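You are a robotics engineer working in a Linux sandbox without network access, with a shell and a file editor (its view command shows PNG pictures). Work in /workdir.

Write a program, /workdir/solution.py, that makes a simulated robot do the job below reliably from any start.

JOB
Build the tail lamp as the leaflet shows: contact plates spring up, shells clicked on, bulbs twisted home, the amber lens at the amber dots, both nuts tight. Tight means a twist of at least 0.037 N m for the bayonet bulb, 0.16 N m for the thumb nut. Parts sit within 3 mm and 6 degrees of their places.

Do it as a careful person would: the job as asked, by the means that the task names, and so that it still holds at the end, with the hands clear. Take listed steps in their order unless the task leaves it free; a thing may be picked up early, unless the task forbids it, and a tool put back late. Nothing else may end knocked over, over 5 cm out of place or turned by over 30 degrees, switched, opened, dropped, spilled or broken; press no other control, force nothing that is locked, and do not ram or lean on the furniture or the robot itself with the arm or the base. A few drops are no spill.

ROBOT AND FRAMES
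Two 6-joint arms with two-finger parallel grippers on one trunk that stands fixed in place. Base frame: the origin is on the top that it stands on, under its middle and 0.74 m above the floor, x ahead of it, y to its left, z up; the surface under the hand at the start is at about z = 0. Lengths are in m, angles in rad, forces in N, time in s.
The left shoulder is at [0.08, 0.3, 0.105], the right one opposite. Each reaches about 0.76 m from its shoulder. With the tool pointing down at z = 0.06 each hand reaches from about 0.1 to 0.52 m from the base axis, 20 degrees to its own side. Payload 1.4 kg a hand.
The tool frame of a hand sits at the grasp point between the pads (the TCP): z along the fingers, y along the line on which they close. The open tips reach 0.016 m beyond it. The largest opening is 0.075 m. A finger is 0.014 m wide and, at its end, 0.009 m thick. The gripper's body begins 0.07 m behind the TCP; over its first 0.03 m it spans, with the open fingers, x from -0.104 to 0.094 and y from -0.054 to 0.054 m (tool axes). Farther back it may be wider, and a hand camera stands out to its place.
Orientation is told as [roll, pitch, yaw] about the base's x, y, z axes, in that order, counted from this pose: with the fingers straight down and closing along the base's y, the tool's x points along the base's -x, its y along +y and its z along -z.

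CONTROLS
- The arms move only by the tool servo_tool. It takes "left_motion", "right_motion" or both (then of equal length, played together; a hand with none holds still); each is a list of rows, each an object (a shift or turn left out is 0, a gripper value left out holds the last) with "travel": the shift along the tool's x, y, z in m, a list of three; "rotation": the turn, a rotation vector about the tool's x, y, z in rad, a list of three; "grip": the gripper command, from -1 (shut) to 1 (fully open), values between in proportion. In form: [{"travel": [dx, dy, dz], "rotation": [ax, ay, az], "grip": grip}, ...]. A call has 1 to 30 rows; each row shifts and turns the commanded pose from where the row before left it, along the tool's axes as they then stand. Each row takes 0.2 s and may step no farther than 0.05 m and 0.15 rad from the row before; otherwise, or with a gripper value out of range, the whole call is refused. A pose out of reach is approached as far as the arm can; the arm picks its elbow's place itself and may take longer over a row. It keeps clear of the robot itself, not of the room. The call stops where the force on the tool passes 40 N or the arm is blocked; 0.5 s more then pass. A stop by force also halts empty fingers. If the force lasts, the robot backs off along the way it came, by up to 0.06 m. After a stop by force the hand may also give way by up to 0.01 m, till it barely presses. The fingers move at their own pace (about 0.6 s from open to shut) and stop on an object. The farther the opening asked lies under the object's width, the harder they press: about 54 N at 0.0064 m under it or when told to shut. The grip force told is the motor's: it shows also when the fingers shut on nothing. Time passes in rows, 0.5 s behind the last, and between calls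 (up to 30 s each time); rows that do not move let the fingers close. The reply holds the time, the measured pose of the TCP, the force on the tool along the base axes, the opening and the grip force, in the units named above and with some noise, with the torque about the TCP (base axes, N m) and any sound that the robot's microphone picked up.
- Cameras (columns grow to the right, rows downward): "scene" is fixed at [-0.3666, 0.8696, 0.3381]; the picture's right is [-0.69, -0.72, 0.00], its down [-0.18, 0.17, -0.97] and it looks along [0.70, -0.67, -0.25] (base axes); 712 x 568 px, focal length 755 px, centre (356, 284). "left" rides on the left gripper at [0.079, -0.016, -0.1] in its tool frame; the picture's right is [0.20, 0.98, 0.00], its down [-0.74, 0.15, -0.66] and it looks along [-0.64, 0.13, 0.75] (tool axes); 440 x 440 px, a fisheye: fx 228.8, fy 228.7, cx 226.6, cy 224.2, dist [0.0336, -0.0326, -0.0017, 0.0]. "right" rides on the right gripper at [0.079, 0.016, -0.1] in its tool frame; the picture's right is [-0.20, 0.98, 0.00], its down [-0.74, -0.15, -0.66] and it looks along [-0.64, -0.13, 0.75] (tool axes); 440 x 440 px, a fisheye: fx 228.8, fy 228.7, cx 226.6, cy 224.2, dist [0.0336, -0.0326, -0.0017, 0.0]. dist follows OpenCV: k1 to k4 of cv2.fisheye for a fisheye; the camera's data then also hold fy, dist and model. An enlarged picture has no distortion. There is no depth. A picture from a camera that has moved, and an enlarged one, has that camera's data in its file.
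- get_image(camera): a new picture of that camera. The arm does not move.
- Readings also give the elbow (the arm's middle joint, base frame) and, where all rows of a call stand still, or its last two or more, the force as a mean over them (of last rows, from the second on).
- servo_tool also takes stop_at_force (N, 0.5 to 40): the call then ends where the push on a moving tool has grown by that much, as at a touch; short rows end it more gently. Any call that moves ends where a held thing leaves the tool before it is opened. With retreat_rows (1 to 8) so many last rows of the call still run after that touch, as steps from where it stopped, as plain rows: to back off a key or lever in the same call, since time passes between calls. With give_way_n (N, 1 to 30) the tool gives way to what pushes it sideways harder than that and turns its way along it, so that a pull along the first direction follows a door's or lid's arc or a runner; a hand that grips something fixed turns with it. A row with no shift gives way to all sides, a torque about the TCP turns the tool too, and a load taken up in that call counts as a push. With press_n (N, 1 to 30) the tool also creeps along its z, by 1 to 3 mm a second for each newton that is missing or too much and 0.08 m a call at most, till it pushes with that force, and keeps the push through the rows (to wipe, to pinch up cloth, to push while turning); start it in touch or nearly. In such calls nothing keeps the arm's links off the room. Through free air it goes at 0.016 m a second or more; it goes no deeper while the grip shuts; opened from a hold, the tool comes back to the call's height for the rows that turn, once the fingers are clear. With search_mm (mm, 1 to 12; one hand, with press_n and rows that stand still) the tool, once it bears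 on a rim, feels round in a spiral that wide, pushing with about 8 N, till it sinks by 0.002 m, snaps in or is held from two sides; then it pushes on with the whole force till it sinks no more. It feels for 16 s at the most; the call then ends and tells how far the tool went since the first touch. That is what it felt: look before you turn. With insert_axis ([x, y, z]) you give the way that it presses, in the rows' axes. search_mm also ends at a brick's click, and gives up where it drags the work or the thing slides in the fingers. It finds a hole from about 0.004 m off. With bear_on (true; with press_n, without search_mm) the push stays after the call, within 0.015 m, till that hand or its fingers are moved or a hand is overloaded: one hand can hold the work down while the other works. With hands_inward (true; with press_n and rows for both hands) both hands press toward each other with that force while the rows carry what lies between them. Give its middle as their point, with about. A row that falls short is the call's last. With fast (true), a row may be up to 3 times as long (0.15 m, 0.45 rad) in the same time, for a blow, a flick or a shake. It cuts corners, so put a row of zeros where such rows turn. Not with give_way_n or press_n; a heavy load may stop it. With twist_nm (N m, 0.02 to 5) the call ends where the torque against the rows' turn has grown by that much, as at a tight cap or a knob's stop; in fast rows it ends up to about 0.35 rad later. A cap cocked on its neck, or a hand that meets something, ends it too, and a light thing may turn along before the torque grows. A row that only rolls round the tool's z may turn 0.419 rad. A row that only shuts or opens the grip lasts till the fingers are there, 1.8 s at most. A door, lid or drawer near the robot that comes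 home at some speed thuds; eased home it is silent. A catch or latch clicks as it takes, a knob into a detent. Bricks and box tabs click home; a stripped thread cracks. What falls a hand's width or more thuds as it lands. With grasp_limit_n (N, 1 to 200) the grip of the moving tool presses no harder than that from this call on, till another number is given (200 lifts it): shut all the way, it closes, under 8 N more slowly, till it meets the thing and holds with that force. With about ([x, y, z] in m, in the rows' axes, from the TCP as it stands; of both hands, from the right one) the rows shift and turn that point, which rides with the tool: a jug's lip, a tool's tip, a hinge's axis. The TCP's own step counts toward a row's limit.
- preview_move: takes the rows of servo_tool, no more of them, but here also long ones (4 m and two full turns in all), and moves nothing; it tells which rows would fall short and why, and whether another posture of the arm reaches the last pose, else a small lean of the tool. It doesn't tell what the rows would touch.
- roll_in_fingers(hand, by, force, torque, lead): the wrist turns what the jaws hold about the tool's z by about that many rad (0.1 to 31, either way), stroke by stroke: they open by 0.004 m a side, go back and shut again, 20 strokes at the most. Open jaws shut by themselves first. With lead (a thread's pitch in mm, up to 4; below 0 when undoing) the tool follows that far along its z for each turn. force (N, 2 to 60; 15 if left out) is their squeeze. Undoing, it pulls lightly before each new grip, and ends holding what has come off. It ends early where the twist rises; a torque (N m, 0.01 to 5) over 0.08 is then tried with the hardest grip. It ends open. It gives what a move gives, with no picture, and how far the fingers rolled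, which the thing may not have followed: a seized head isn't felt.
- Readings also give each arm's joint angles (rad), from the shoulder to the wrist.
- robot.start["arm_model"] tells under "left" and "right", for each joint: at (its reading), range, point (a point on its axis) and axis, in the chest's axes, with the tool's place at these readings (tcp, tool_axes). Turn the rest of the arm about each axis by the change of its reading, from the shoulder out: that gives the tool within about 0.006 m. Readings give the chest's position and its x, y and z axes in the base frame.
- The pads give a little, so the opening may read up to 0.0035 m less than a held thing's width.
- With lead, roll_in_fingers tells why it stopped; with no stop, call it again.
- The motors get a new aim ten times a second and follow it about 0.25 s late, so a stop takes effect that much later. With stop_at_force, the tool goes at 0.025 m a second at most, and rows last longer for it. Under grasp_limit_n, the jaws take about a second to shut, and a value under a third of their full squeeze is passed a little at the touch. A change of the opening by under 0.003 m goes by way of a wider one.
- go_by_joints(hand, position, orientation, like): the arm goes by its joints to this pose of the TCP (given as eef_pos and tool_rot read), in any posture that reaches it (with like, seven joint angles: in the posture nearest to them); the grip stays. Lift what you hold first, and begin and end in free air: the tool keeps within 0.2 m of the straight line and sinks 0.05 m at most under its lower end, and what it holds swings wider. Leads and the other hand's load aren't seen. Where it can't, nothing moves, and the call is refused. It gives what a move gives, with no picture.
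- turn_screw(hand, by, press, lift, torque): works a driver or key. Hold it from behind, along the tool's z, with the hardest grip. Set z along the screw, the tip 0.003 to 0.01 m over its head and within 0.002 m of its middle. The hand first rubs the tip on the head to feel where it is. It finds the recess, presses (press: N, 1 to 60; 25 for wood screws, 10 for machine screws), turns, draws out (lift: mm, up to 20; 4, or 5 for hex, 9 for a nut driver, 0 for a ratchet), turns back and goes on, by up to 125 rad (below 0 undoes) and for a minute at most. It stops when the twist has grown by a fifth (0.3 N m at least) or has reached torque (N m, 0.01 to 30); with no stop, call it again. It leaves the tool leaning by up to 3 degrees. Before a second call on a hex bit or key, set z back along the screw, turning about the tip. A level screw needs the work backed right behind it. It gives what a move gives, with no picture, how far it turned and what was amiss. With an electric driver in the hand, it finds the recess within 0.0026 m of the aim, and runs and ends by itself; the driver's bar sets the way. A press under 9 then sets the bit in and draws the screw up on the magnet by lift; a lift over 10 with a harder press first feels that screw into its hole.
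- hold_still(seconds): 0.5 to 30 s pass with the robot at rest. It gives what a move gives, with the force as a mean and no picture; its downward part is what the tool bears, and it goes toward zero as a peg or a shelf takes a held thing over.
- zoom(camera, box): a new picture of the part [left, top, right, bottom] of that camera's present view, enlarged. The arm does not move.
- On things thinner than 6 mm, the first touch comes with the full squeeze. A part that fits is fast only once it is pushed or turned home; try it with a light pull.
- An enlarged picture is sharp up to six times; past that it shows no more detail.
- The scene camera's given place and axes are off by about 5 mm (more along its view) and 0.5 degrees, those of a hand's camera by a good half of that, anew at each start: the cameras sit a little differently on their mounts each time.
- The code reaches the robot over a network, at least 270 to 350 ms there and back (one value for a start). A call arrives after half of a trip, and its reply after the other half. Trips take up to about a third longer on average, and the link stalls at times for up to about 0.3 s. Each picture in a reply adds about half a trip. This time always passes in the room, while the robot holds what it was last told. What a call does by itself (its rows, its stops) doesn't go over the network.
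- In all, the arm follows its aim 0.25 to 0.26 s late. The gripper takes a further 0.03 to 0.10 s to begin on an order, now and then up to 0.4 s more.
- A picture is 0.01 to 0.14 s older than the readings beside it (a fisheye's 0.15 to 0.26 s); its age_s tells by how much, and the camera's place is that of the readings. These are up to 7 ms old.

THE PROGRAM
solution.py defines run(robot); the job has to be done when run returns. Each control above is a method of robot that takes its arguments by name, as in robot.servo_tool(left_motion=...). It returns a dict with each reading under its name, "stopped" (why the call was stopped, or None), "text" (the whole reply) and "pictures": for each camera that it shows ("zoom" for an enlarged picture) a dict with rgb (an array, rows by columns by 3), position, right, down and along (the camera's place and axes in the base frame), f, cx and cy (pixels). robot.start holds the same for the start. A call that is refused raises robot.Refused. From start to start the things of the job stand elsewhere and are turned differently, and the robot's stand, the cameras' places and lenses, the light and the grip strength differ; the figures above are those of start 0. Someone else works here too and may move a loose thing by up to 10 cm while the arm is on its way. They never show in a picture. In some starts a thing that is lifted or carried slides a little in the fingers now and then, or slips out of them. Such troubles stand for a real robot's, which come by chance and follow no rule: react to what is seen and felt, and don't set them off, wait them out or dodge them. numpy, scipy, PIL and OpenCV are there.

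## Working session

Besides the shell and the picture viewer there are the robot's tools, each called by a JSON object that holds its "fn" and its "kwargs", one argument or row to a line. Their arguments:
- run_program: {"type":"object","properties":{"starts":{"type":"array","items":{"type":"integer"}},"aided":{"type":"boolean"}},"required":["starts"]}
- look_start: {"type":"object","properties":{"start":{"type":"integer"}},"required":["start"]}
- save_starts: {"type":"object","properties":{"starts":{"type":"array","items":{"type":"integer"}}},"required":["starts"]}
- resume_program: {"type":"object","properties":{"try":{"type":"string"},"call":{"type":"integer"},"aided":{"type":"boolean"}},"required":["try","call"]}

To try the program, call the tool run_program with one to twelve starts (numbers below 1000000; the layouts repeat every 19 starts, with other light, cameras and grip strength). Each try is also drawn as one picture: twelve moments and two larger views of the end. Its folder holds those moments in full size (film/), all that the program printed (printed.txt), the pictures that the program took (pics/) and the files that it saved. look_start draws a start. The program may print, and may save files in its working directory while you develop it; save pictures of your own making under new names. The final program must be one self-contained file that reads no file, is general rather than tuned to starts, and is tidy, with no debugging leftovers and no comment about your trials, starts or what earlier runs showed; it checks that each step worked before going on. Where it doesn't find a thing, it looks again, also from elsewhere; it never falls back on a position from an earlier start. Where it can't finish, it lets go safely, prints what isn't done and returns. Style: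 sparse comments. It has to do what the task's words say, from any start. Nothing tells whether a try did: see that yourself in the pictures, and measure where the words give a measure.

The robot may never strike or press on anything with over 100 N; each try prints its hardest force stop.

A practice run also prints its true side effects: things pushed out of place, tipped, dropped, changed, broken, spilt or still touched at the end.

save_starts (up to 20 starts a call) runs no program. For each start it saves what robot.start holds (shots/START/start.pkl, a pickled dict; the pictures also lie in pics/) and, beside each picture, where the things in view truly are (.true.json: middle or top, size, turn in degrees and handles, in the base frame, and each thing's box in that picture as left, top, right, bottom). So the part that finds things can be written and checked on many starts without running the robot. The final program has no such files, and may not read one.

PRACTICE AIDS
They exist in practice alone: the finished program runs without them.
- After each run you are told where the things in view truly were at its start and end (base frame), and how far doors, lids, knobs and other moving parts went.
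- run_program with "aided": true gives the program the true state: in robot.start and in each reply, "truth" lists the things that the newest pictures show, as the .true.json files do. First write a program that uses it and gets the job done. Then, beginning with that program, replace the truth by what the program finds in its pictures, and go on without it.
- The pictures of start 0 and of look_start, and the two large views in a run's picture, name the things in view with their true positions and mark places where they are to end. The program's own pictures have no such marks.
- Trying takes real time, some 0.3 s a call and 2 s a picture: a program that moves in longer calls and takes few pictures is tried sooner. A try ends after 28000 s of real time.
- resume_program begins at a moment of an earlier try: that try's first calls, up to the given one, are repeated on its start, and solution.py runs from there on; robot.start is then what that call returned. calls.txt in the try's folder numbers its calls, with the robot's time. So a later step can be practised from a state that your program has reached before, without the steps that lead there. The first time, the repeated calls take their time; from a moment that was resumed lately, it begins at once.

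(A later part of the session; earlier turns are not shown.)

```bash
cd /workdir && cat src/l_handle.py src/m_fit.py
```

```text
# ---------------------------------------------------------------- handling parts

# The least push (N) that the joints' friction does not account for.
TOUCH = 7


def above(arm, tool, height):
    """The pose over a tool pose at which the hand and its load are at a height."""
    return arm.belief.tool(arm.hand, arm.raised(tool, height, arm.body()))


def holds(arm, width):
    return arm.held is not None and abs(arm.opening + 1.5 * MM - width) < 4 * MM


def take(cell, thing, move, lift):
    arm, name = move.arm, thing.kind.name
    cell.engage(arm)
    thing.tried.append((arm.hand, (thing.pose @ move.hold).R))
    arm.travel(above(arm, thing.pose @ move.hold, thing.top + 0.015), move.opening)
    if not sight_thing(arm, thing, 15 * MM) and not sight_thing(arm, thing, 35 * MM, 0.6):
        raise Failed(f"the {name} is not where it was")
    tool = thing.pose @ move.hold
    up = unit(EZ - tool.R[:, 1] * tool.R[2, 1])
    arm.line(tool.shifted(up * (10 * MM + max(thing.top - tool(EZ * 0.016)[2] - 0.015, 0))), step=8 * MM)
    if not sight_thing(arm, thing, 5 * MM):
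        raise Failed(f"the {name} is not where it was")
    tool = thing.pose @ move.hold
    arm.line(tool.shifted(up * 5 * MM), tool, step=5 * MM)
    if norm(tool.minus(arm.tool)[:3]) > 1.5 * MM and arm.push < TOUCH:
        arm.line(tool)
    if arm.push >= TOUCH:
        arm.relax()
        arm.line(arm.tool.shifted(up * MM), free=False)
    arm.grip(0, grasp_limit_n=thing.kind.squeeze)
    arm.held, arm.grasp = thing, move.hold.inv
    if holds(arm, move.grasp.width):
        if not lift:
            return
        arm.line(arm.tool.shifted(EZ * 0.022), step=6 * MM)
        if sight_held(arm) and norm((arm.grasp @ move.hold).p) < 9 * MM:
            thing.tried = []
            return
        arm.line(tool.shifted(EZ * 2 * MM), step=6 * MM, free=False)
    arm.held, thing.pose = None, tool @ move.hold.inv
    raise Failed(f"the fingers missed the {name}")


def let_go(arm, thing):
    """Opens the hand a little and lifts it clear of a thing."""
    arm.held, width = None, arm.opening
    try:
        arm.grip(min(width + 14 * MM, OPENING))
    except Failed:
        arm.grip(min(width + 9 * MM, OPENING))
    arm.line(above(arm, arm.tool, thing.top + 0.012), step=8 * MM)


def lowest(thing, poses):
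    return (poses.R[..., 2, :] @ np.vstack(thing.model.solids()).T).min(-1) + poses.p[..., 2]


def landing(arm, room, goals, costs=0.0):
    """The easiest of some poses to let the held thing go in, tipped if the hand has no room otherwise; or None."""
    thing, tips = arm.held, np.array([0, 8, -8, 16, -16, 24, -24, 32, -32])
    tips = tips[np.abs(tips) * DEG < np.arctan2(2 * thing.model.radius, thing.model.height) / 2]
    tipped = goals @ arm.grasp.inv @ stack([Pose(rot(EY * a * DEG)) for a in tips])[:, None] @ arm.grasp
    tipped.p[..., 2] += lowest(thing, goals) - lowest(thing, tipped)
    tools = (tipped @ arm.grasp.inv).shifted(EZ * 2 * MM)
    costs = costs + np.abs(tips)[:, None] + strain(arm, room, tools, arm.opening + 10 * MM, 0.018, -2 * MM)
    return tipped[np.unravel_index(np.argmin(costs), costs.shape)] if np.isfinite(costs.min()) else None


def put_down(arm, goal, hold):
    """Sets the held thing down at a goal that was planned for a hold, from which it may since have swung."""
    thing, room = arm.held, arm.cell.room(arm.held)

    def tool(height):
        pose = landing(arm, room, stack([goal])) or goal @ hold @ arm.grasp
        return pose.shifted(EZ * (height + lowest(thing, goal) - lowest(thing, pose))) @ arm.grasp.inv
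    arm.travel(tool(0.02))
    sight_held(arm, known=True)
    if lowest(thing, goal) > 3 * MM and not thing.upright:
        arm.line(tool(0.0), step=5 * MM)
    else:
        arm.line(tool(6 * MM), step=5 * MM)
        arm.press(3, 0.012)
    thing.pose, thing.sure = arm.tool @ arm.grasp, False
    let_go(arm, thing)


def put_aside(cell, arm):
    """Sets the held thing down at the handiest free place, upright if it is nearly so."""
    thing, room = arm.held, cell.room(arm.held)
    way = resting(thing.model, np.eye(3) if thing.upright else thing.pose.R)
    goals = [Pose(spin.R, spot) @ way for spot in cell.spots(room, thing) for spin in turns(12)]
    goal = goals and landing(arm, room, stack(goals), 5 * norm(stack(goals).p - thing.pose.p))
    if not goal:
        raise Failed(f"there is no place for the {thing.kind.name}")
    put_down(arm, goal, arm.grasp.inv)


def recover(cell, thing, move, origin, seat):
    """After a mishap: leaves the hand empty and clear, and the thing to be looked at anew."""
    arm = move.arm
    if holds(arm, move.grasp.width):
        thing.pose = arm.tool @ arm.grasp
        if thing.partly_in(seat):
            return let_go(arm, thing)
    thing.sure = thing.seat is not None
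    for back in (False, True):
        if holds(arm, move.grasp.width) and (thing.kind is not CONTACT or sight_held(arm)):
            thing.pose = arm.tool @ arm.grasp
            with contextlib.suppress(Failed):
                return put_down(arm, origin, move.hold) if back else put_aside(cell, arm)
    if arm.held:
        thing.pose = Pose(p=flat(arm.tool(arm.grasp.p))) if thing.kind is not FRAME else arm.tool @ arm.grasp
        if holds(arm, move.grasp.width) and thing.kind is not CONTACT:
            arm.press(3, 0.06)
    let_go(arm, thing)




# ---------------------------------------------------------------- fitting a part into the lamp

class Fitter:
    """Sets the part in a hand into its place at y along the lamp."""
    SEARCHES = (3, 4, 5)

    def __init__(self, move, y):
        self.move, self.arm, self.cell, self.y = move, move.arm, move.arm.cell, y
        self.thing, self.kind, self.fitting = self.arm.held, self.arm.held.kind, self.arm.held.kind.fitting
        self.spin, self.wary = Pose(self.cell.belief.lamp().R.T @ move.goal.R), False

    def place(self, height, state=None):
        return self.cell.belief.lamp(state) @ Pose(p=[0, self.y * MM, height])

    def tool(self, height, turn=0.0):
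        """The tool's pose with the part's foot at a height over its place, turned clockwise."""
        return self.place(height) @ self.spin @ Pose(rot(-EZ * turn)) @ self.arm.grasp.inv

    @property
    def held(self):
        return self.arm.tool @ self.arm.grasp

    @property
    def height(self):
        return self.held.p[2]

    def heard(self, sound):
        return self.cell.sounds[-1:] == [sound]

    def close_view(self, view):
        return self.arm.zoom(self.held(np.vstack(self.thing.model.solids())), 9 * MM)

    def look(self):
        """Measures the lamp and the held part."""
        view = self.arm.look()
        self.arm.sight_lamp(view)
        if not sight_held(self.arm, self.close_view(view), known=True):
            raise Failed(f"the {self.kind.name} is not to be seen in the hand")

    def check_room(self):
        """A part that has swung in the fingers makes the hand lean otherwise than was planned."""
        room, points, seat = self.cell.room(self.thing), hull(self.arm.opening), self.place(self.fitting.rest) @ self.spin
        tools = seat @ self.move.hold, seat @ self.arm.grasp.inv
        planned, now = (np.minimum(room.gaps(tool(points)), tool(points)[:, 2])[points[:, 2] < 0].min() for tool in tools)
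        if now < min(planned - 4 * MM, 0):
            raise Failed(f"the {self.kind.name} has swung in the fingers")

    def approach(self, aside=0.0):
        arm, halts = self.arm, self.fitting.halts
        arm.travel(above(arm, self.tool(halts[0] - 0.01).shifted(-EX * aside), halts[0]))
        self.look()
        if halts[0] > self.fitting.rim + 0.025:
            arm.settle(above(arm, self.tool(halts[0] - 4 * MM), 0), 4 * MM)
        for height in halts[1:]:
            arm.line(self.tool(height), step=3 * MM)
            self.look()

    def line_up(self, aside=0.0):
        """To just over the rim, straight up first if the part is below it; when wary, till it is seen to be there."""
        arm, over = self.arm, self.tool(self.fitting.rim + 7 * MM)
        risen = Pose(over.R, flat(arm.tool.p) + EZ * over.p[2])
        arm.line(*[risen] * int(arm.tool.p[2] < over.p[2] - 4 * MM), over, step=4 * MM)
        self.look()
        self.check_room()
        for again in range(3 * self.wary, -1, -1):
            arm.settle(self.tool(self.fitting.rim + (2.5 + 1.5 * self.wary) * MM) @ Pose(p=EY * aside))
            if again:
                self.look()
                if norm(flat(self.held.p - self.place(0).p)) < 0.7 * MM:
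                    break
        self.cell.sounds.clear()
        self.thing.turned = 0.0

    def press(self):
        self.arm.press(self.fitting.push, self.fitting.rim - self.fitting.bears + 4 * MM)

    def enter(self, radius):
        """Presses the part down and feels round if it is stuck; tells whether it is in."""
        self.press()
        if self.height > self.fitting.inside:
            self.arm.seek(8, radius)
            sight_held(self.arm)
            return self.height < self.fitting.inside + 0.5 * MM
        return True

    def fasten(self):
        return True

    def sits_well(self):
        """Looks at a part that has been let go; only one that is plainly seen amiss is not believed to be in."""
        self.arm.sight_lamp()
        if not sight_thing(self.arm, self.thing, 5 * MM, askew=True):
            return True
        error = self.thing.pose.p - self.place(self.fitting.rest).p
        return norm(error[:2]) < 3.5 * MM and error[2] < 4.5 * MM and angle(self.thing.pose.z, EZ) < 4 * DEG

    def give_up(self):
        raise Failed(f"the {self.kind.name} does not go into its place")

    def run(self, partly_in):
        if not partly_in:
            self.approach()
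        for radius in self.SEARCHES:
            if not partly_in:
                self.line_up()
            if self.enter(radius):
                break
            partly_in, self.wary = False, self.kind is not THUMB
        else:
            self.give_up()
        fast = False
        with contextlib.suppress(Failed):
            fast = self.fasten()
        self.thing.pose, self.thing.seat = Pose(self.held.R, self.place(self.height).p), self.y if fast else None
        let_go(self.arm, self.thing)
        if fast and self.sits_well():
            self.thing.pose = self.place(self.fitting.rest) @ self.spin
        else:
            self.thing.seat, self.thing.sure = None, fast
            self.thing.setbacks += 1


class ShellFitter(Fitter):
    """A shell is on once it has clicked."""
    SEARCHES = (4, 6, 6, 6)

    def enter(self, radius):
        self.press()
        if not self.heard("snap"):
            self.arm.seek(self.fitting.push, radius)
        if not self.heard("snap") and self.height < self.fitting.inside:
            self.arm.press(22)
        return self.heard("snap")

    def sits_well(self):
        return self.heard("snap")

    def give_up(self):
        """A plate that sits askew keeps the shell off, so it is set anew."""
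        for thing in self.cell.things:
            if thing.kind is CONTACT and thing.seat == self.y:
                thing.seat, thing.sure = None, False
        super().give_up()


class BezelFitter(Fitter):
    """The bezel fits closely round the lenses and tips in the fingers where it catches, so it is pressed lightly
    and swayed. Once it is well down it is not lifted again, for it would take the lenses along."""
    SEARCHES = (4, 5, 6, 4, 7)

    def close_view(self, view):
        return view

    def approach(self, aside=0.09):
        super().approach(aside)

    def ends(self):
        return np.sort(self.held(np.outer(STUDS, EY) * MM)[:, 2])

    def enter(self, radius):
        arm, stalls = self.arm, 0
        for _ in range(10):
            before = self.ends()[1]
            arm.press(self.fitting.push, 6 * MM, radius * MM * (stalls > 0))
            with contextlib.suppress(Failed):
                self.look()
            low, high = self.ends()
            stalls = stalls + 1 if before - high < 5 * MM else 0
            if high < self.fitting.inside or stalls and self.fasten():
                break
            if (high - low > 0.018 or stalls > 2) and not self.thing.partly_in(self.place(0)):
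                return False
            arm.line(arm.tool.shifted(flat(self.place(0).p - self.held.p)), free=False)
        return True

    def fasten(self):
        return self.ends()[1] < STUD.height - 4 * MM

    def give_up(self):
        """A lens that sits askew keeps the bezel off, so the lenses are set anew."""
        for thing in self.cell.things:
            if thing.model is LENS:
                thing.seat = None
        super().give_up()


class TwistFitter(Fitter):
    """Turns a part home once it is in. Its mark is what it goes on, at a height, with the kind of part round that."""
    MARK = None

    def close_view(self, view):
        arm, (mark, height, kind) = self.arm, self.MARK
        view = arm.zoom(np.vstack([self.held(np.vstack(self.thing.model.solids())),
                                   self.place(height)(np.vstack(mark.solids()))]), 5 * MM)
        under = min((thing for thing in self.cell.things if thing.kind is kind and thing.seat is not None),
                    key=lambda thing: abs(thing.seat - self.y), default=None)
        arm.calibrate(arm.unblocked(view, under), mark, lambda state: self.place(height, state), 20)
        return view

    def turn(self, level, start, end, sink=0.0, **options):
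        """Turns the hand about the part, sinking on the way; tells at which angle a twist stopped it, if one did."""
        angles = np.linspace(start, end, int(abs(end - start) / 0.135) + 2)
        tools = [self.tool(height, turn) for height, turn in zip(np.linspace(level, level - sink, len(angles)), angles)]
        if self.arm.trace(tools[1:], **options):
            return angles[np.argmax([np.trace(tool.R @ self.arm.tool.R.T) for tool in tools])]
        return None

    def foot(self, turned):
        """The height to which the part has sunk when it has been turned so far."""
        return max(self.fitting.bears - self.kind.twist.pitch * turned / (2 * np.pi), self.fitting.rest)

    def fasten(self):
        """Turns stroke by stroke till a fresh grip meets the twist at once, then on till the fingers slip."""
        arm, thing, twist, width = self.arm, self.thing, self.kind.twist, self.move.grasp.width
        reach = min(self.move.stroke, twist.least + 50 * DEG)
        extra = np.clip(self.height - self.foot(thing.turned), -2 * MM, 1.5 * MM)
        arm.grasp = arm.tool.inv @ self.place(self.foot(thing.turned) + extra) @ self.spin
        for stroke in range(int(twist.most / reach) + 4):
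            level, push = self.foot(thing.turned), {} if stroke else arm.pushing(self.fitting.push)
            stop = self.turn(level + extra, 0, reach, level - self.foot(thing.turned + reach) + 0.5 * MM,
                             free=False, twist_nm=twist.torque, **push)
            if stop is not None and stop < 30 * DEG and thing.turned > twist.least:
                self.turn(self.height, stop, stop + 15 * DEG, free=False)
                arm.relax()
                return True
            end = reach if stop is None else stop
            thing.turned += end
            if stroke == 0:
                extra = np.clip(self.height - self.foot(thing.turned), -2 * MM, 1.5 * MM)
            arm.grasp = self.move.hold.inv
            self.turn(self.foot(thing.turned) + extra, end, 0, grip=width + 9 * MM)
            arm.grip(0, grasp_limit_n=self.kind.squeeze)
            if not holds(arm, width):
                break
        return False

    def sits_well(self):
        return True


class BulbFitter(TwistFitter):
    MARK = SHELL, SOCKET.fitting.rest, SOCKET

    def fasten(self):
        """Clicks the shell back on if the twist has freed it."""
        tight = super().fasten()
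        for force in (10, 20):
            if self.heard("pop"):
                self.arm.press(force)
        return tight and not self.heard("pop")


class NutFitter(TwistFitter):
    """The nut is first set on the stud's tip beside its hole, which tells how far it is from the camera.
    Then it is set down at spots round the stud's middle till it sinks below the tip."""
    MARK = STUD, 0.0, FRAME
    SEARCHES = (1.4, 2.4)

    def line_up(self, aside=5 * MM):
        arm = self.arm
        super().line_up(aside)
        self.press()
        sight = arm.belief.camera(arm.hand, arm.q).p - self.held.p
        rise = np.clip(STUD.height - 0.5 * MM - self.height, -2 * MM, 5 * MM)
        arm.grasp = arm.tool.inv @ self.held.shifted(sight * rise / sight[2])

    def enter(self, radius):
        for offset in np.vstack([np.zeros(3), spokes(7)[np.arange(7) * 3 % 7] * radius * MM]):
            if self.height > self.fitting.inside:
                self.arm.settle(self.tool(self.fitting.rim + 2 * MM).shifted(offset))
            self.press()
            if self.height < self.fitting.inside:
                return True
        return False


FITTERS = {SHELL: ShellFitter, BULB: BulbFitter, BEZEL: BezelFitter, NUT: NutFitter}
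```

```bash
cd /workdir && cat src/n_job.py src/k_examine.py
```

```text
# ---------------------------------------------------------------- the job

def empty_places(cell, kind):
    return [y for y in kind.places if not any(thing.kind is kind and thing.seat == y for thing in cell.things)]


def choose(cell, kind):
    """The next part and its place: the farthest place and the nearest part, but others after a setback."""
    empty = empty_places(cell, kind)
    alike = sorted((thing for thing in cell.things if thing.seat is None and thing.kind.shade == kind.shade
                    and (thing.kind is kind or not thing.sure)), key=lambda thing: (thing.kind is not kind, -thing.votes))
    if not alike:
        return None, None
    loose = [thing for thing in alike[:len(empty)] if thing.kind is alike[0].kind and thing.votes >= 0.5 * alike[0].votes]
    for thing, y in itertools.product(loose, empty):
        if norm(flat(thing.middle - cell.seat(kind, y).p)) < 0.03:
            return thing, y
    empty.sort(key=lambda y: -norm(cell.seat(kind, y).p - np.mean([thing.middle for thing in loose], 0)))
    thing = min(loose, key=lambda thing: norm(thing.middle - cell.seat(kind, empty[0]).p) - 0.1 * thing.sure
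                + thing.setbacks // 2)
    return thing, empty[thing.setbacks // 2 % len(empty)]


def find_move(cell, thing, seat):
    """Plans the next move. With none, what is in the way is looked at, and later less room is asked for."""
    room = cell.room(thing)
    spots = cell.spots(room, thing)
    for _ in range(1 + min(thing.setbacks, 5)):
        move = plan(cell.arms, room, thing, seat, spots)
        if np.isfinite(move.cost):
            return move
        room.field += 2.5 * MM
    thing.sure = False
    for other in cell.things[:]:
        near = min(norm(flat(other.middle - place)) for place in (thing.middle, seat.p)) < 0.08
        if near and other is not thing and not other.sure and not cell.is_spurious(other):
            examine(cell, other)
    raise Failed(f"the {thing.kind.name} cannot be reached")


def advance(cell, thing, y):
    """Takes a part across the table toward its place, or fits it."""
    floor, seat = lowest(thing, thing.pose), cell.seat(thing.kind, y)
    origin = thing.pose = thing.pose.shifted(-EZ * floor * (floor < 4 * MM))
    partly_in, move = thing.partly_in(seat), find_move(cell, thing, seat)
    try:
        take(cell, thing, move, not partly_in)
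        if move.final:
            FITTERS.get(thing.model, Fitter)(move, y).run(partly_in)
        else:
            put_down(move.arm, move.goal, move.hold)
    except Failed:
        recover(cell, thing, move, origin, seat)
        raise


def work_on(cell, kind):
    thing, y = choose(cell, kind)
    if thing is None:
        return survey(cell)
    try:
        return advance(cell, thing, y) if thing.sure else examine(cell, thing)
    except Failed:
        thing.setbacks += 1
        raise


def build(cell):
    """Works on the first step of the leaflet that is not done, till all are or one has used up its tries."""
    tries, trouble = Counter(), None
    while kind := next((kind for kind in KINDS if empty_places(cell, kind)), None):
        tries[kind.name] += 1
        if tries[kind.name] > 10 + 10 * len(kind.places):
            raise trouble or Failed(f"no {kind.name} could be fitted")
        try:
            work_on(cell, kind)
        except Failed as error:
            trouble = error


def run(robot):
    cell = Cell(robot)
    try:
        for arm in cell.arms:
            arm.sight_fingers(arm.view(robot.start["pictures"][arm.hand]))
        survey(cell, first=True)
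        build(cell)
    except Failed as error:
        print("Stopped:", error)
    for arm in cell.arms:
        if not arm.parked:
            with contextlib.suppress(Failed):
                cell.park(arm)
    undone = [f"{len(empty_places(cell, kind))} x {kind.name}" for kind in KINDS if empty_places(cell, kind)]
    print("Not done: " + ", ".join(undone) if undone else "The tail lamp is built.")
# ---------------------------------------------------------------- recognising a part from close by

def shaded(view, table, place):
    """The table's colour round a place that may lie in shadow."""
    u = view.pixels(flat(place) + spokes(24) * 0.022)
    light, blue, green = (sample(view.log, u[view.shows(u)]).reshape(-1, 3) @ TINT.T - table).T
    bare = (np.abs(blue) < 0.13) & (np.abs(green) < 0.05) & (light > -1)
    return table + EX * np.clip(np.median(light[bare]) + 0.15, -0.45, 0) if bare.sum() > 4 else table


def plate_guesses(view, dark, place):
    """The poses that put three of a contact plate's rivets on copper spots and explain its black disc best."""
    size = view.scale(place) * MM
    inside = cv2.morphologyEx(np.uint8(dark & (view.hidden == 0)), cv2.MORPH_OPEN, disc(1.5 * size))
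    inside = cv2.erode(cv2.dilate(inside, disc(9 * size)), disc(11 * size))
    warmth = (view.smooth[..., 0] - view.smooth[..., 2]) * inside
    copper = cv2.GaussianBlur(warmth, (0, 0), 1.2 * size) - cv2.GaussianBlur(warmth, (0, 0), 2.6 * size)
    spots = np.argwhere((copper == cv2.dilate(copper, disc(6 * size))) & (copper > 0.5))[:, ::-1]
    spots = spots[norm(spots - view.pixels(place)) < 18 * size]
    spots = spots[np.argsort(-copper[spots[:, 1], spots[:, 0]])[:6]]
    if len(spots) < 3:
        return []
    frame = turn_onto(EZ, place - view.pose.p)
    rays = view.rays(spots) @ frame
    seen = np.array(list(itertools.combinations(rays[:, :2] / rays[:, 2:], 3)))
    triples = np.array(list(itertools.permutations(PLATE.rivets * MM + EZ, 3)))
    affine = np.linalg.solve(triples[:, None], seen).reshape(-1, 3, 2)
    _, stretch, axes = np.linalg.svd(affine[:, :2].transpose(0, 2, 1))
    distance = 1 / stretch[:, :1]
    slant = axes[:, 1] * np.sqrt(1 - (stretch[:, 1:] * distance) ** 2 + 1e-9)
    xy = np.concatenate([np.dstack([affine[:, :2] * distance[..., None], k * slant]) for k in (-1, 1)])
    R = frame @ np.dstack([xy[:, 0], xy[:, 1], np.cross(xy[:, 0], xy[:, 1])])
    face = view.pose.p + np.tile(np.c_[affine[:, 2] * distance, distance], (2, 1)) @ frame.T
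    up = R[..., 2] @ frame[:, 2] < 0
    poses = Pose(R, face - R[..., 2] * 4 * MM * up[:, None])

    def seen_at(image, points, origins):
        return sample(np.float32(image), view.pixels(points * MM @ R.transpose(0, 2, 1) + origins[:, None])).mean(1)
    score = (2 * seen_at(np.clip(copper / copper.max() * 2, -1, 1), PLATE.rivets, face) + seen_at(dark, spokes(24) * 12, face)
             - seen_at(dark, spokes(24) * 16, poses.p + R[..., 2] * 2 * MM) - (np.abs(face[:, 2] - 0.012) > 0.03))
    guesses = []
    for i in np.argsort(-score)[:80]:
        if len(guesses) < 14 and all(norm(poses[i].minus(other)[3:]) > 10 * DEG for other in guesses):
            guesses.append(poses[i])
    return guesses + [Pose(turn_onto(pose.z, EZ) @ pose.R, pose.p) for pose in guesses if pose.z[2] > 0.8][:3]


def round_guesses(view, kind, place, floors):
    """The poses in which a turned part may stand or lie, at some heights, where a blob of its colour is seen."""
    lying = [spin.R @ rot(EY * kind.lying * DEG) for spin in turns(24)]
    poses = [resting(kind.model, R).shifted(EZ * floor) for R in [np.eye(3), rot(EX * np.pi)] + lying for floor in floors]
    coloured = EZ * 9 * MM if kind is LIGHT else kind.model.middle
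    return [pose.shifted(flat(view.on_plane(view.pixels(place), pose(coloured)[2]) - pose(coloured))) for pose in poses]


def merit(fit):
    return fit.count * (1.5 - 0.5 / max(fit.share, 0.01)) * (1.25 if fit.pose.z[2] > 0.7 else 1)


def recognise(view, table, blob, floors):
    """The kind and the fit that explain a close view of a blob best."""
    size = view.scale(blob.place) * MM
    if blob.shade == CONTACT.shade:
        guesses = plate_guesses(view, shades(view, shaded(view, table, blob.place))["dark"], blob.place)
        for _ in range(2):
            fits = [(CONTACT, fit_edges([view], PLATE, pose, spread(8 * MM, 10 * DEG), 1.5 * size)) for pose in guesses]
            guesses = [fit.pose for _, fit in sorted(fits, key=lambda pair: -merit(pair[1]))[:6]]
    else:
        guesses = [(kind, pose) for kind in KINDS if kind.shade == blob.shade
                   for pose in round_guesses(view, kind, blob.place, floors)]
        scores = [slide_edges(view, kind.model, pose, 9 * size, 0.6 * size)[1] + (pose.z[2] > 0.9) for kind, pose in guesses]
        fits = []
        for kind, pose in [guesses[i] for i in np.argsort(scores)[::-1][:6]]:
            sway = 1 * DEG + 6 * DEG * EZ * (abs(pose.z[2]) < 0.9)
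            fits.append((kind, locate(view, kind.model, pose, spread([0.01, 0.01, 0.004], sway), 0.01, 0.012)))
    return max(fits, key=lambda pair: merit(pair[1]), default=(None, Fit(None, 0.0, 0, None)))


def sight_thing(arm, thing, across, least=0.42, askew=False):
    """Looks closely at a thing that lies where it is believed, give or take across, and corrects its pose."""
    view = arm.unblocked(arm.look() if thing.kind is FRAME else arm.zoom(thing.points, across + 4 * MM), thing)
    doubt = arm.belief.doubt(arm.belief.slopes(arm.hand, view.q, lambda x: thing.pose))
    tilt = (0.5 if thing.pose.z[2] > 0.999 and not askew else 3) * DEG
    spin = (0.5 if isinstance(thing.model, Round) and thing.upright else 6) * DEG
    doubt += np.diag([across, across, max((3 if askew else 1.5) * MM, across / 6), tilt, tilt, spin]) ** 2
    fit = locate(view, thing.model, thing.pose, np.linalg.inv(doubt), across, 2 * np.sqrt(doubt[2, 2]))
    if fit.share > least:
        thing.pose = fit.pose
    return fit.share > least


def sight_held(arm, view=None, known=False):
    """Measures how the held thing sits in the fingers, between which it may have slid or swung; a globe also rolls.
    Among the lenses too little of the bezel shows to tell a slide."""
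    thing = arm.held
    thing.pose = arm.tool @ arm.grasp
    view = arm.unblocked(view or (arm.look() if thing.kind is FRAME else arm.zoom(thing.points, 9 * MM)), thing)
    tool, pinch, rolls = arm.belief.tool(arm.hand, view.q), Pose(p=EZ * 9 * MM), thing.kind is LIGHT

    def fit(turn, slide, swing, across, deep):
        pose, tilt = tool @ pinch @ Pose(rot(np.radians(turn))) @ pinch.inv @ arm.grasp, swing if rolls else 1 * DEG
        at_pinch = np.kron(np.eye(2), tool.R.T)
        at_pinch[:3, 3:] = tool.R.T @ np.cross(tool(pinch.p) - pose.p, np.eye(3))
        prior = at_pinch.T @ spread([slide, 0.7 * MM, slide], [tilt, swing, tilt]) @ at_pinch
        return locate(view, thing.model, pose, prior, across, deep)
    best = fit(np.zeros(3), (1 if known else 2.5) * MM, (1.5 if known else 2.5) * DEG, 4 * MM, 4 * MM)
    if best.share < 0.6 or thing.kind is FRAME:
        swings = [0, -5, 5, -10, 10, -18, 18] + [-28, 28, -40, 40] * (thing.kind is not FRAME)
        slide = (1 if known and thing.kind is FRAME and thing.pose.p[2] < FRAME.fitting.rim else 5) * MM
        for turn in [EY * a for a in swings] + [(a, b, 0) for a in (-8, 8, -16, 16) for b in (0, -12, 12)] * rolls:
            other = fit(turn, slide, 4 * DEG, 3 * MM + 1.4 * slide, slide * (not any(turn)))
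            if other.count > 1.1 * best.count and other.share > best.share:
                best = other
    if best.share > 0.35:
        arm.grasp, thing.pose = tool.inv @ best.pose, best.pose
    return best.share > 0.35


def unclaimed_blobs(cell, arm, view, thing):
    """Blobs of a thing's colour near where it was that are no other thing's, the nearest first."""
    def claimed(blob):
        gap = min(norm(flat(blob.place - thing.middle)), 0.03)
        return any(norm(flat(blob.place - other.middle)) < gap for other in cell.things
                   if other.kind.shade == blob.shade and other is not thing)
    masks = shades(view, shaded(view, arm.table, thing.middle) if thing.kind is CONTACT else arm.table)
    found = [blob for blob in blobs(view, masks) if blob.shade == thing.kind.shade
             and norm(blob.place - thing.middle) < 0.14 and plausible(cell, blob.shade, blob.place) and not claimed(blob)]
    return sorted(found, key=lambda blob: norm(blob.place - thing.middle))


def on_jig(cell, place):
    return (np.abs(cell.belief.lamp().inv(place)[:2]) < (0.065, 0.18)).all()


def examine(cell, thing):
    """Looks at a thing, from several sides if need be, till its kind and pose are sure; forgets it if they are not."""
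    used, thing.sure = [], False
    for _ in range(3 if thing.votes > 0.4 else 1):
        arm, tool = cell.viewpoint(thing.middle, 0.08, used)
        cell.engage(arm)
        used.append(tool(arm.belief.mounts[arm.hand].p))
        with contextlib.suppress(Failed):
            arm.travel(tool, OPENING)
        if thing.kind is FRAME:
            thing.sure = sight_thing(arm, thing, 0.03, 0.55)
        else:
            found = unclaimed_blobs(cell, arm, arm.unblocked(arm.look(), thing), thing)[:2]
            shade, raised = thing.kind.shade, on_jig(cell, thing.middle)
            if (raised or thing.kind is CONTACT) and not any(norm(flat(blob.place - thing.middle)) < 0.015 for blob in found):
                found.insert(0, Blob(shade, flat(thing.middle) + EZ * (BLOBS[shade][2] + 19 * raised) * MM, 0.0))
            for blob in found:
                view = arm.zoom(blob.place[None], np.hypot(thing.model.radius, thing.model.height / 2) + 0.012)
                floors = (0.004, 0.017, 0.032) if on_jig(cell, blob.place) else (0,)
                kind, fit = recognise(arm.unblocked(view, thing), arm.table, blob, floors)
                if fit.share > 0.5:
                    thing.kind, thing.pose, thing.sure = kind, fit.pose, True
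                    break
        if thing.sure:
            if angle(thing.pose.z, EZ) < 6 * DEG:
                thing.pose.R = turn_onto(thing.pose.z, EZ) @ thing.pose.R
            thing.votes = 1.0
            return
    cell.things.remove(thing)
```

```bash
cd /workdir && grep -n "sounds\|heard" src/*.py dev/rec.py dev/x29.py dev/off.py; cat dev/x29.py; cat dev/rec.py; cat src/d_kinds.py; awk 'length>132{print FILENAME":"FNR": "$0}' src/*.py
```

```text
src/i_cell.py:11:        self.robot, self.belief, self.things, self.sounds = robot, Calibration(links, mounts), [], []
src/i_cell.py:23:        self.sounds += re.findall(r"\b(snap|pop|crack)\b", " ".join(re.findall(r"heard: (.*)", reply["text"])))
src/m_fit.py:29:    def heard(self, sound):
src/m_fit.py:30:        return self.cell.sounds[-1:] == [sound]
src/m_fit.py:73:        self.cell.sounds.clear()
src/m_fit.py:131:        if not self.heard("snap"):
src/m_fit.py:133:        if not self.heard("snap") and self.height < self.fitting.inside:
src/m_fit.py:135:        return self.heard("snap")
src/m_fit.py:138:        return self.heard("snap")
src/m_fit.py:250:            if self.heard("pop"):
src/m_fit.py:252:        return tight and not self.heard("pop")
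dev/rec.py:20:    elif 'heard' in r['text']: P('  pic',[l for l in r['text'].split('\n') if 'heard' in l])

# ---- development recorder
import pickle, time, os
from PIL import Image
np.set_printoptions(linewidth=200,suppress=True,precision=1)
LOG=open('log.txt','w');N=[0];CPU=[0];SC=np.array([MM]*3+[DEG]*3)
def P(*a): print(N[0],*a,file=LOG,flush=True)
_call=Cell.call
def _c(self,name,**k):
    CPU[0]=time.process_time()
    try: r=_call(self,name,**k)
    except Failed as e: P('REFUSED',name,e);raise
    N[0]+=1
    if name not in('get_image','zoom'):
        h=k.get('hand') or ('left' if 'left_motion' in k else 'right');a=self.arms[HANDS.index(h)]
        extra=[l for l in r['text'].split('\n') if l and not l.startswith(('left_','right_','t:','chest','left joint','right joint'))]
        opt={x:y for x,y in k.items() if not x.endswith('motion') and x not in('hand','insert_axis')};extra=[l for l in extra if not l.startswith(('stopped','stops so far','head pan'))]
        a.torque=np.array(r.get(h+'_ft_torque',[0,0,0]))
        if name=='go_by_joints': P('  sync',h[0],a.tool.p*1000,r['stopped'] or '',extra or '')
        elif name!='preview_move': P(' ',h[0],len(k.get(h+'_motion',[])),'t%.0f'%r['t'],a.tool.p*1000,'F',np.round(r[h+'_wrist_force']).astype(int),'Tz%.2f'%a.torque[2],'w%.1f'%(a.opening*1000),opt or '',r['stopped'] or '',extra or '')
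    elif 'heard' in r['text']: P('  pic',[l for l in r['text'].split('\n') if 'heard' in l])
    return r
Cell.call=_c
def _draw(v,model,pose,text):
    k=440/v.size.max();im=cv2.resize((255*(v.rgb/255)**.7*(1-.3*v.hidden[...,None])).astype('uint8'),None,fx=k,fy=k)
    for u in in_picture(v,model,pose)[1]: cv2.circle(im,tuple(np.round(((u+.5)*k-.5)*16).astype(int).tolist()),8,(255,0,255),-1,cv2.LINE_AA,4)
    cv2.putText(im,text,(3,14),0,.45,(255,255,0),1,cv2.LINE_AA);return im
_locate=locate
def locate(view,model,pose,prior,across,deep=0.,turn=0.):
    f=_locate(view,model,pose,prior,across,deep,turn);name={id(SHELL):'shell',id(LENS):'lens',id(BULB):'bulb',id(NUT):'nut',id(STUD):'stud'}.get(id(model),type(model).__name__)
    P('   fit',name,'%.2f'%f.share,f.count,f.pose.p*1000,'d',f.pose.minus(pose)/SC)
    os.makedirs('fit',exist_ok=True);Image.fromarray(_draw(view,model,f.pose,'%d %s %.2f'%(N[0],name,f.share))).save('fit/%03d_%s.jpg'%(N[0],name),quality=88)
    pickle.dump((view.pose.R,view.pose.p,f.pose.R,f.pose.p,pose.R,pose.p,np.packbits(view.hidden),prior,across,deep),open('fit/%03d_%s.pkl'%(N[0],name),'wb'))
    return f
NAMED={'bulb contact plate':CONTACT,'socket shell':SOCKET,'bayonet bulb':LIGHT,'amber lens':AMBER,'red lens':RED,'white lens':WHITE,'bezel':FRAME,'thumb nut':THUMB}
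def checkpoint(cell,name):
    b=cell.belief;T=lambda p:p and (p.R,p.p)
    d=dict(n=N[0],x=b.x,P=b.P,start=cell.start0,things=[(t.kind.name,T(t.pose),t.seat,t.sure,t.votes,t.tried) for t in cell.things],fix=cell.fixtures,bare=cell.bare,
           arms=[(T(a.aim),T(a.read),a.q,a.opening,a.held and cell.things.index(a.held),T(a.grasp),a.table,a.parked) for a in cell.arms])
    pickle.dump(d,open('ck_%s.pkl'%name,'wb'));P('== checkpoint',name,'cpu %.0f'%CPU[0])
def restore(robot,path):
    d=pickle.load(open('/workdir/runs/'+path,'rb'))
    class R: start=d['start']
    cell=Cell(R);cell.robot=robot;cell.start0=d['start'];cell.belief.x,cell.belief.P=d['x'],d['P'];N[0]=d['n'];cell.fixtures,cell.bare=d['fix'],d['bare'];K={k.name:k for k in KINDS}
    for n,p,*s in d['things']: t=Thing(K[n],Pose(*p));t.seat,t.sure,t.votes,t.tried=s;cell.things.append(t)
    for a,(aim,read,q,o,h,g,a.table,a.parked) in zip(cell.arms,d['arms']):
        a.aim,a.read,a.q,a.opening=Pose(*aim),Pose(*read),q,o;a.held=None if h is None else cell.things[h];a.grasp=g and Pose(*g)
    return cell
def wrap(owner,name,before=None,after=None):
    d=owner if isinstance(owner,dict) else None;f=d[name] if d else getattr(owner,name)
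    def g(*a,**k):
        if before: before(*a,**k)
        try: r=f(*a,**k)
        except Failed as e:
            if not hasattr(e,'told'): e.told=1;P('FAILED in',name,e)
            raise
        if after: after(r,*a,**k)
        return r
    if d: d[name]=g
    else: setattr(owner,name,g)
TRUE={}
def _truth(r,cell,*a,**k):
    tr=r.get('truth') or []
    if isinstance(tr,dict): tr=tr['things']
    if a[0] in('get_image','zoom'):
        TRUE['all']=tr
        for t in tr:
            if 'back' in t['name']: TRUE['back']=np.array(t['centre'])*[1,1,0]
            if t['name'] not in NAMED and 'centre' in t and sum(u['name']==t['name'] for u in tr)==1:
                was=TRUE.setdefault(t['name'],t)
                if norm(np.array(was['centre'])-t['centre'])>.004 or abs(was.get('yaw',0)-t.get('yaw',0))>3: P('>> MOVED',t['name'],was['centre'],t['centre'],was.get('yaw'),t.get('yaw'));TRUE[t['name']]=t
wrap(Cell,'call',after=_truth)
def T(f,tag,new=False):
    arm=f.arm
    if new and TRUE.get('all'): arm.cell.call('get_image',camera=arm.hand)
    s=TRUE.get('back',arm.cell.belief.lamp().p)+[0,f.y*MM,0];pose=arm.tool@arm.grasp;est=arm.belief.lamp().inv(pose.p)-[0,f.y*MM,0]
    tr=[(*np.round((np.array(t['centre'])-s)*1000).astype(int).tolist()[:2],round(t['foot_top_z'][0]*1000),t['yaw'],t['tilt']) for t in TRUE.get('all',[]) if norm((np.array(t['centre'])-s)[:2])<.025 and NAMED.get(t['name']) is f.kind]
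    P('>>',tag,f.kind.name.replace(' ','_'),f.y,arm.hand[0],'est',est*1000,'tilt %.0f'%(angle(pose.z,EZ)/DEG),'true',*(tr[0] if tr else ''),*([(int(round((t['centre'][0]-s[0])*1000)),int(round((t['centre'][1]-s[1])*1000)),round(t['foot_top_z'][0]*1000),t['tilt']) for t in TRUE.get('all',[]) if 'lens' in t['name']] if f.kind is FRAME else []))
def _turn(r,f,h,a,b,*x,**k):
    arm=f.arm
    if b>a:
        P('>> stroke %.0f'%(b/DEG),'stop',None if r is None else round(r/DEG),'Tz %.2f'%arm.torque[2],'off',(arm.tool(arm.grasp.p)-f.place(h).p)*1000)
        f.n=getattr(f,'n',0)+1
        if r is not None or f.n%4==1: T(f,'turned',True)
G=globals()
wrap(Cell,'__init__',after=lambda r,c,robot:setattr(c,'start0',{k:v for k,v in robot.start.items() if k!='truth'}))
wrap(Fitter,'look',after=lambda r,f:T(f,'look'));wrap(TwistFitter,'turn',after=_turn);wrap(Fitter,'sits_well',after=lambda r,f:P('>> sits',r,f.thing.pose.minus(f.place(f.fitting.rest)@f.spin)/SC))
for _c_ in (Fitter,ShellFitter,BezelFitter,NutFitter): wrap(_c_,'enter',after=lambda r,f,*a:T(f,'entered' if r else 'STUCK',True))
wrap(Fitter,'press',after=lambda r,f:T(f,'pressed',True));wrap(TwistFitter,'fasten',after=lambda r,f:P('>> tight',r))
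wrap(Fitter,'run',after=lambda r,f,*a:(T(f,'LEFT',True),checkpoint(f.cell,'%s%d'%(f.kind.name.split()[-1],f.y))))
wrap(G,'take',lambda c,t,m,*a:P('## take',t.kind.name,t.middle*1000,'tilt %.0f'%(angle(t.pose.z,EZ)/DEG),m.arm.hand,'cost %.1f lean %.0f'%(m.cost,angle(m.hold.z,-EZ)/DEG),'final %d'%(m.stroke/DEG) if m.final else ('to',m.goal.p*1000,int(angle(m.goal.z,EZ)/DEG))))
wrap(G,'examine',lambda c,t:P('## examine',t.kind.name,t.middle*1000,'%.2f'%t.votes));wrap(G,'recognise',after=lambda r,*a:P('   recognised',r[0] and r[0].name,'%.2f'%r[1].share,r[0] and (r[1].pose.p*1000,int(angle(r[1].pose.z,EZ)/DEG))))
wrap(G,'survey',lambda *a,**k:P('## survey'),lambda r,c,**k:(checkpoint(c,'first') if k else 0,P([(t.kind.name.split()[-1],round(float(t.votes),2),*np.int32(t.middle/MM)[:2].tolist()) for t in c.things]),checkpoint(c,'survey')))
for _n in('advance','put_down'): wrap(G,_n)
wrap(Arm,'travel')
wrap(G,'recover',lambda *a:P('## recover'))
wrap(Arm,'settle',after=lambda r,a,g,*x,**k:P('   settled',a.tool.minus(g)/SC,'lead',a.lead/SC))
def which(robot):
    if not os.path.exists('/tmp/cams.pkl'): return -1
    return int(np.argmin(norm(pickle.load(open('/tmp/cams.pkl','rb'))-robot.start['pictures']['scene']['position'])))
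class Budget(Exception): pass
CAP=[1200]
def _cap(cell,kind):
    if N[0]>CAP[0]: P('STOPPED budget',kind.name);raise Budget
wrap(G,'work_on',_cap)
_run=run
def run(robot):
    global ST
    ST=which(robot);P('start',ST)
    try: _run(robot)
    except Budget: print('budget')
    P('cpu %.0f'%CPU[0])
def begin(robot):
    global ST
    cell=Cell(robot);ST=which(robot);P('start',ST)
    for arm in cell.arms: arm.sight_fingers(arm.view(robot.start["pictures"][arm.hand]))
    survey(cell,first=True);return cell
# ---------------------------------------------------------------- the kinds of part and how each is held

# pose: the tool in the part's frame; spins: how many turns about the part's axis give the same grasp;
# risk: the further cost of pressing the part home with it.
Grasp = namedtuple("Grasp", "pose width spins cost risk")


def grasp(contact, lean, depth, width, spins=24, turn=0, cost=0.0, risk=0.0):
    """Closes along the part's y turned by turn, leaning about that line, the contact depth beyond the TCP."""
    R = rot(EZ * turn * DEG) @ rot(-EY * lean * DEG) @ TOOL_DOWN
    pose = Pose(R, (np.array(contact) - R[:, 2] * depth) * MM)
    return Grasp(pose, width * MM, spins, cost + min(abs(lean) / 30, 1.3) ** 2, risk)


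def side_grasps(high, low, depth, width, turns=(0, 180)):
    """Grasps all round a toppled part: at height high from its top's side, at low from its foot's."""
    leans = [*range(35, 61, 3), *range(65, 116, 10), *range(120, 146, 3), 160, 180]
    return [grasp((0, 0, high if a < 90 else low), k * a, depth, width, 1, turn)
            for a in leans for k in (-1, 1) for turn in turns]


LEANS = (0, 10, -10, 20, -20, 30, -30, 37, -37, 43)

# places: y along the lamp (mm); shade: its colour; squeeze: N; lying: its tilt (degrees) when it lies on its side.
Kind = namedtuple("Kind", "name model places shade grasps side_grasps squeeze lying fitting twist")
# Heights of its foot: where to look on the way down, at the rim it must pass, where it comes to bear,
# the most that counts as in, and when home; push: N.
Fitting = namedtuple("Fitting", "halts rim bears inside rest push")
# least and most: how far it may take to turn home; torque: what counts as tight; pitch: m a turn;
# aside: how far the fingers' broad backs have to point away from the lenses.
Twist = namedtuple("Twist", "least most torque pitch aside")


def fitting(halts, heights, push):
    return Fitting(np.array(halts) * MM, *np.array(heights) * MM, push)


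CONTACT = Kind("contact plate", PLATE, SOCKETS, "dark",
               [grasp((-3, 0, 12.5 + abs(a) / 14), a, 9, 0.7, 1, turn, risk=max(abs(a) - 28, 0))
                for a in (*LEANS, -43, -51) for turn in (90, 270)]
               + [grasp((-3, 0, 12.5), a, 10, 28.6, 1, turn, 3, 8) for a in LEANS[:7] for turn in (0, 180)],
               side_grasps(1.8, 1.8, 11.5, 26.5, (0, 90, 180, 270)), 200, None,
               fitting([36], (22.5, 20, 21, 20), 4), None)
SOCKET = Kind("socket shell", SHELL, SOCKETS, "slate",
              [grasp((0, 0, 15 + abs(a) / 15), a, 9, 38, risk=max(abs(a) - 22, 0)) for a in LEANS],
              side_grasps(15, 8, 9, 38), 200, 90, fitting([48], (34.5, 16, 19, 16), 10), None)
LIGHT = Kind("bulb", BULB, SOCKETS, "brass", [grasp((0, 0, 27), a, 9, 19) for a in LEANS], side_grasps(27, 27, 11.5, 19),
             16, 85.5, fitting([63], (50, 36.5, 39.5, 34.5), 4), Twist(70 * DEG, 330 * DEG, 0.07, 8 * MM, 0))
AMBER, RED, WHITE = (Kind(name + " lens", LENS, (y,), name, [grasp((0, 0, 25 + abs(a) / 10), a, 4, 45.5) for a in LEANS],
                          side_grasps(25, 25, 6, 45.5), 25, 97, fitting([80], (39, 16, 18, 16), 4), None)
                     for name, y in zip(("amber", "red", "white"), SOCKETS))
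FRAME = Kind("bezel", BEZEL, (0,), "grey",
             [grasp((0, y, 2.5), a, 10 - abs(a) / 15, 58, 2, 90, cost) for a in LEANS
              for y, cost in ((-33, 0), (0, 2.5), (33, 3), (-66, 3), (66, 5))]
             + [grasp((0, 0, 2.5), a, 14.5 + abs(a) / 10, 58, 2, 90, 12) for a in LEANS[:7]],
             [], 200, None, fitting([88, 70], (53, 23, 27, 23), 2), None)
THUMB = Kind("thumb nut", NUT, STUDS, "brass", [grasp((0, 0, 10.5 + abs(a) / 15), a, 10, 23.6) for a in LEANS],
             side_grasps(12, 7, 11.5, 23.6), 35, 90, fitting([56], (37.5, 34, 35.3, 28), 4),
             Twist(1900 * DEG, 3200 * DEG, 0.18, 1 * MM, 71 * DEG))
KINDS = (CONTACT, SOCKET, LIGHT, AMBER, RED, WHITE, FRAME, THUMB)


def resting(model, R):
    """The model turned by R, on the table with its middle over the origin."""
    return Pose(R, -flat(R @ model.middle) - EZ * (np.vstack(model.solids()) @ R[2]).min())


class Thing:
    """A part on the table or in the lamp. It is sure once it has been recognised from close by."""

    def __init__(self, kind, pose, votes=0.0):
        self.kind, self.pose, self.votes = kind, pose, votes
        self.seat, self.sure, self.turned, self.tried, self.setbacks = None, False, 0.0, [], 0

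    @property
    def model(self):
        return self.kind.model

    @property
    def middle(self):
        return self.pose(self.model.middle)

    @property
    def points(self):
        return self.pose(np.vstack(self.model.solids()))

    @property
    def top(self):
        return self.points[:, 2].max()

    @property
    def upright(self):
        return angle(self.pose.z, EZ) < 45 * DEG

    def partly_in(self, seat):
        """Whether it is so far into a seat that lifting it would take something else along."""
        clings = self.kind is FRAME or self.kind.twist is not None
        return (clings and norm(flat(self.pose.p - seat.p)) < 6 * MM and angle(self.pose.z, EZ) < 12 * DEG
                and self.points[:, 2].min() < (self.kind.fitting.rim + self.kind.fitting.inside) / 2)


src/e_kin.py:60:                          + [ball for k in (-1, 1) for ball in ((-63, k * 17, -59, 53), (4, k * (26 + opening / 2 / MM), -57, 9))]) * MM
src/g_arm.py:14:     cuts = [(16, -7, 9), (5, -31, 9), (-4, -38, 13), (-13, -46, 17), (-24, -54, 21), (-35, -63, 26), (-48, -80, 32), (-62, -102, 38)]
src/g_arm.py:16:                                       ((7, thick, z), (back / 2, thick, z), (back, thick, z), (back, 0, z))]) * MM + EY * opening / 2
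src/j_survey.py:170:     evidence = evidence * (cell.fixtures[::2, ::2] < 0.05) * (COARSE[..., 0] > 0.1) * (COARSE[..., 1] > low) * (COARSE[..., 1] < high)
```

```bash
cd /workdir && for r in runs/03[5-7]_*; do n=$(grep -c "pop" $r/log.txt); [ $n -gt 0 ] && echo $r $n $(grep "pop" $r/log.txt | awk '{print $1}'); done; grep -n "take bezel" runs/037_start84/log.txt; sed -n 55,66p src/e_kin.py; sed -n 160,180p src/j_survey.py
```

```text
runs/035_start47 1 533
runs/036_start65 1 499
runs/037_start78 2 225 288
runs/037_start84 1 608
777:457 ## take bezel [ 486.1 -259.7   13.4] tilt 0 right cost 1.7 lean 10 final 0
1255:601 ## take bezel [365.5  -2.6  38.6] tilt 8 right cost 1.2 lean 10 final 0
1271:613 ## take bezel [363.6  -2.2  26.5] tilt 0 right cost 1.2 lean 10 final 0

    def elbow_room(self, q, opening):
        """How far balls round the camera, the gripper and its slides are from the arm's own shoulder and upper arm."""
        R, tip, points, axes = self.chain(q)
        balls = np.array([(81, -21 * np.sign(self.base[1]), -106, 25), (-32, 0, -123, 52)]
                         + [ball for k in (-1, 1) for ball in ((-63, k * 17, -59, 53), (4, k * (26 + opening / 2 / MM), -57, 9))]) * MM
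        centres = balls[:, :3] @ np.swapaxes(R, -1, -2) + (tip - points[..., 1, :])[..., None, :]
        upper = unit(points[..., 2:3, :] - points[..., 1:2, :])
        along = upper * np.maximum((centres * upper).sum(-1, keepdims=True), 0) - np.cross(axes[..., 1:2, :], upper) * 14 * MM
        return (np.minimum(norm(centres) - 44 * MM, norm(centres - along) - 42 * MM) - balls[:, 3]).min(-1)

    def margin(self, q):
        votes = len(cluster) / (seen[row // 2, column // 2] + 1)
        covered = any(np.min(norm(flat(thing.points - place))) < 0.012 or norm(flat(thing.middle - place)) < 0.03
                      if thing.kind is not FRAME else (np.abs(thing.pose.inv(place))[:2] < (0.045, 0.15)).all()
                      for thing in cell.things)
        if votes > 0.2 and not covered and plausible(cell, shade, place):
            cell.things.append(Thing(likely_kind(shade, np.median([blob.width for blob in cluster])), Pose(p=place), votes))


def note_bezel(cell, views, evidence):
    low, high = cell.span()
    evidence = evidence * (cell.fixtures[::2, ::2] < 0.05) * (COARSE[..., 0] > 0.1) * (COARSE[..., 1] > low) * (COARSE[..., 1] < high)
    for _ in range(3):
        _, pose = best_rectangle(evidence, (0.029, 0.138))
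        evidence[Room.under(pose(block((-40, -150, 0), (40, 150, 0))))[::2, ::2]] = 0
        pose = pose.shifted(EZ * 0.014)
        shown = sorted(views, key=lambda view: -len(in_picture(view, BEZEL, pose)[0]) / norm(view.pose.p - pose.p))
        for view in shown[:3]:
            fit = locate(view, BEZEL, pose, spread([0.02, 0.02, 0.008], [2 * DEG, 2 * DEG, 6 * DEG]), 0.035, 0.01, 6 * DEG)
            if fit.share > 0.55 and fit.count > 100:
                cell.things.append(Thing(FRAME, fit.pose, 1.0))
                return
```

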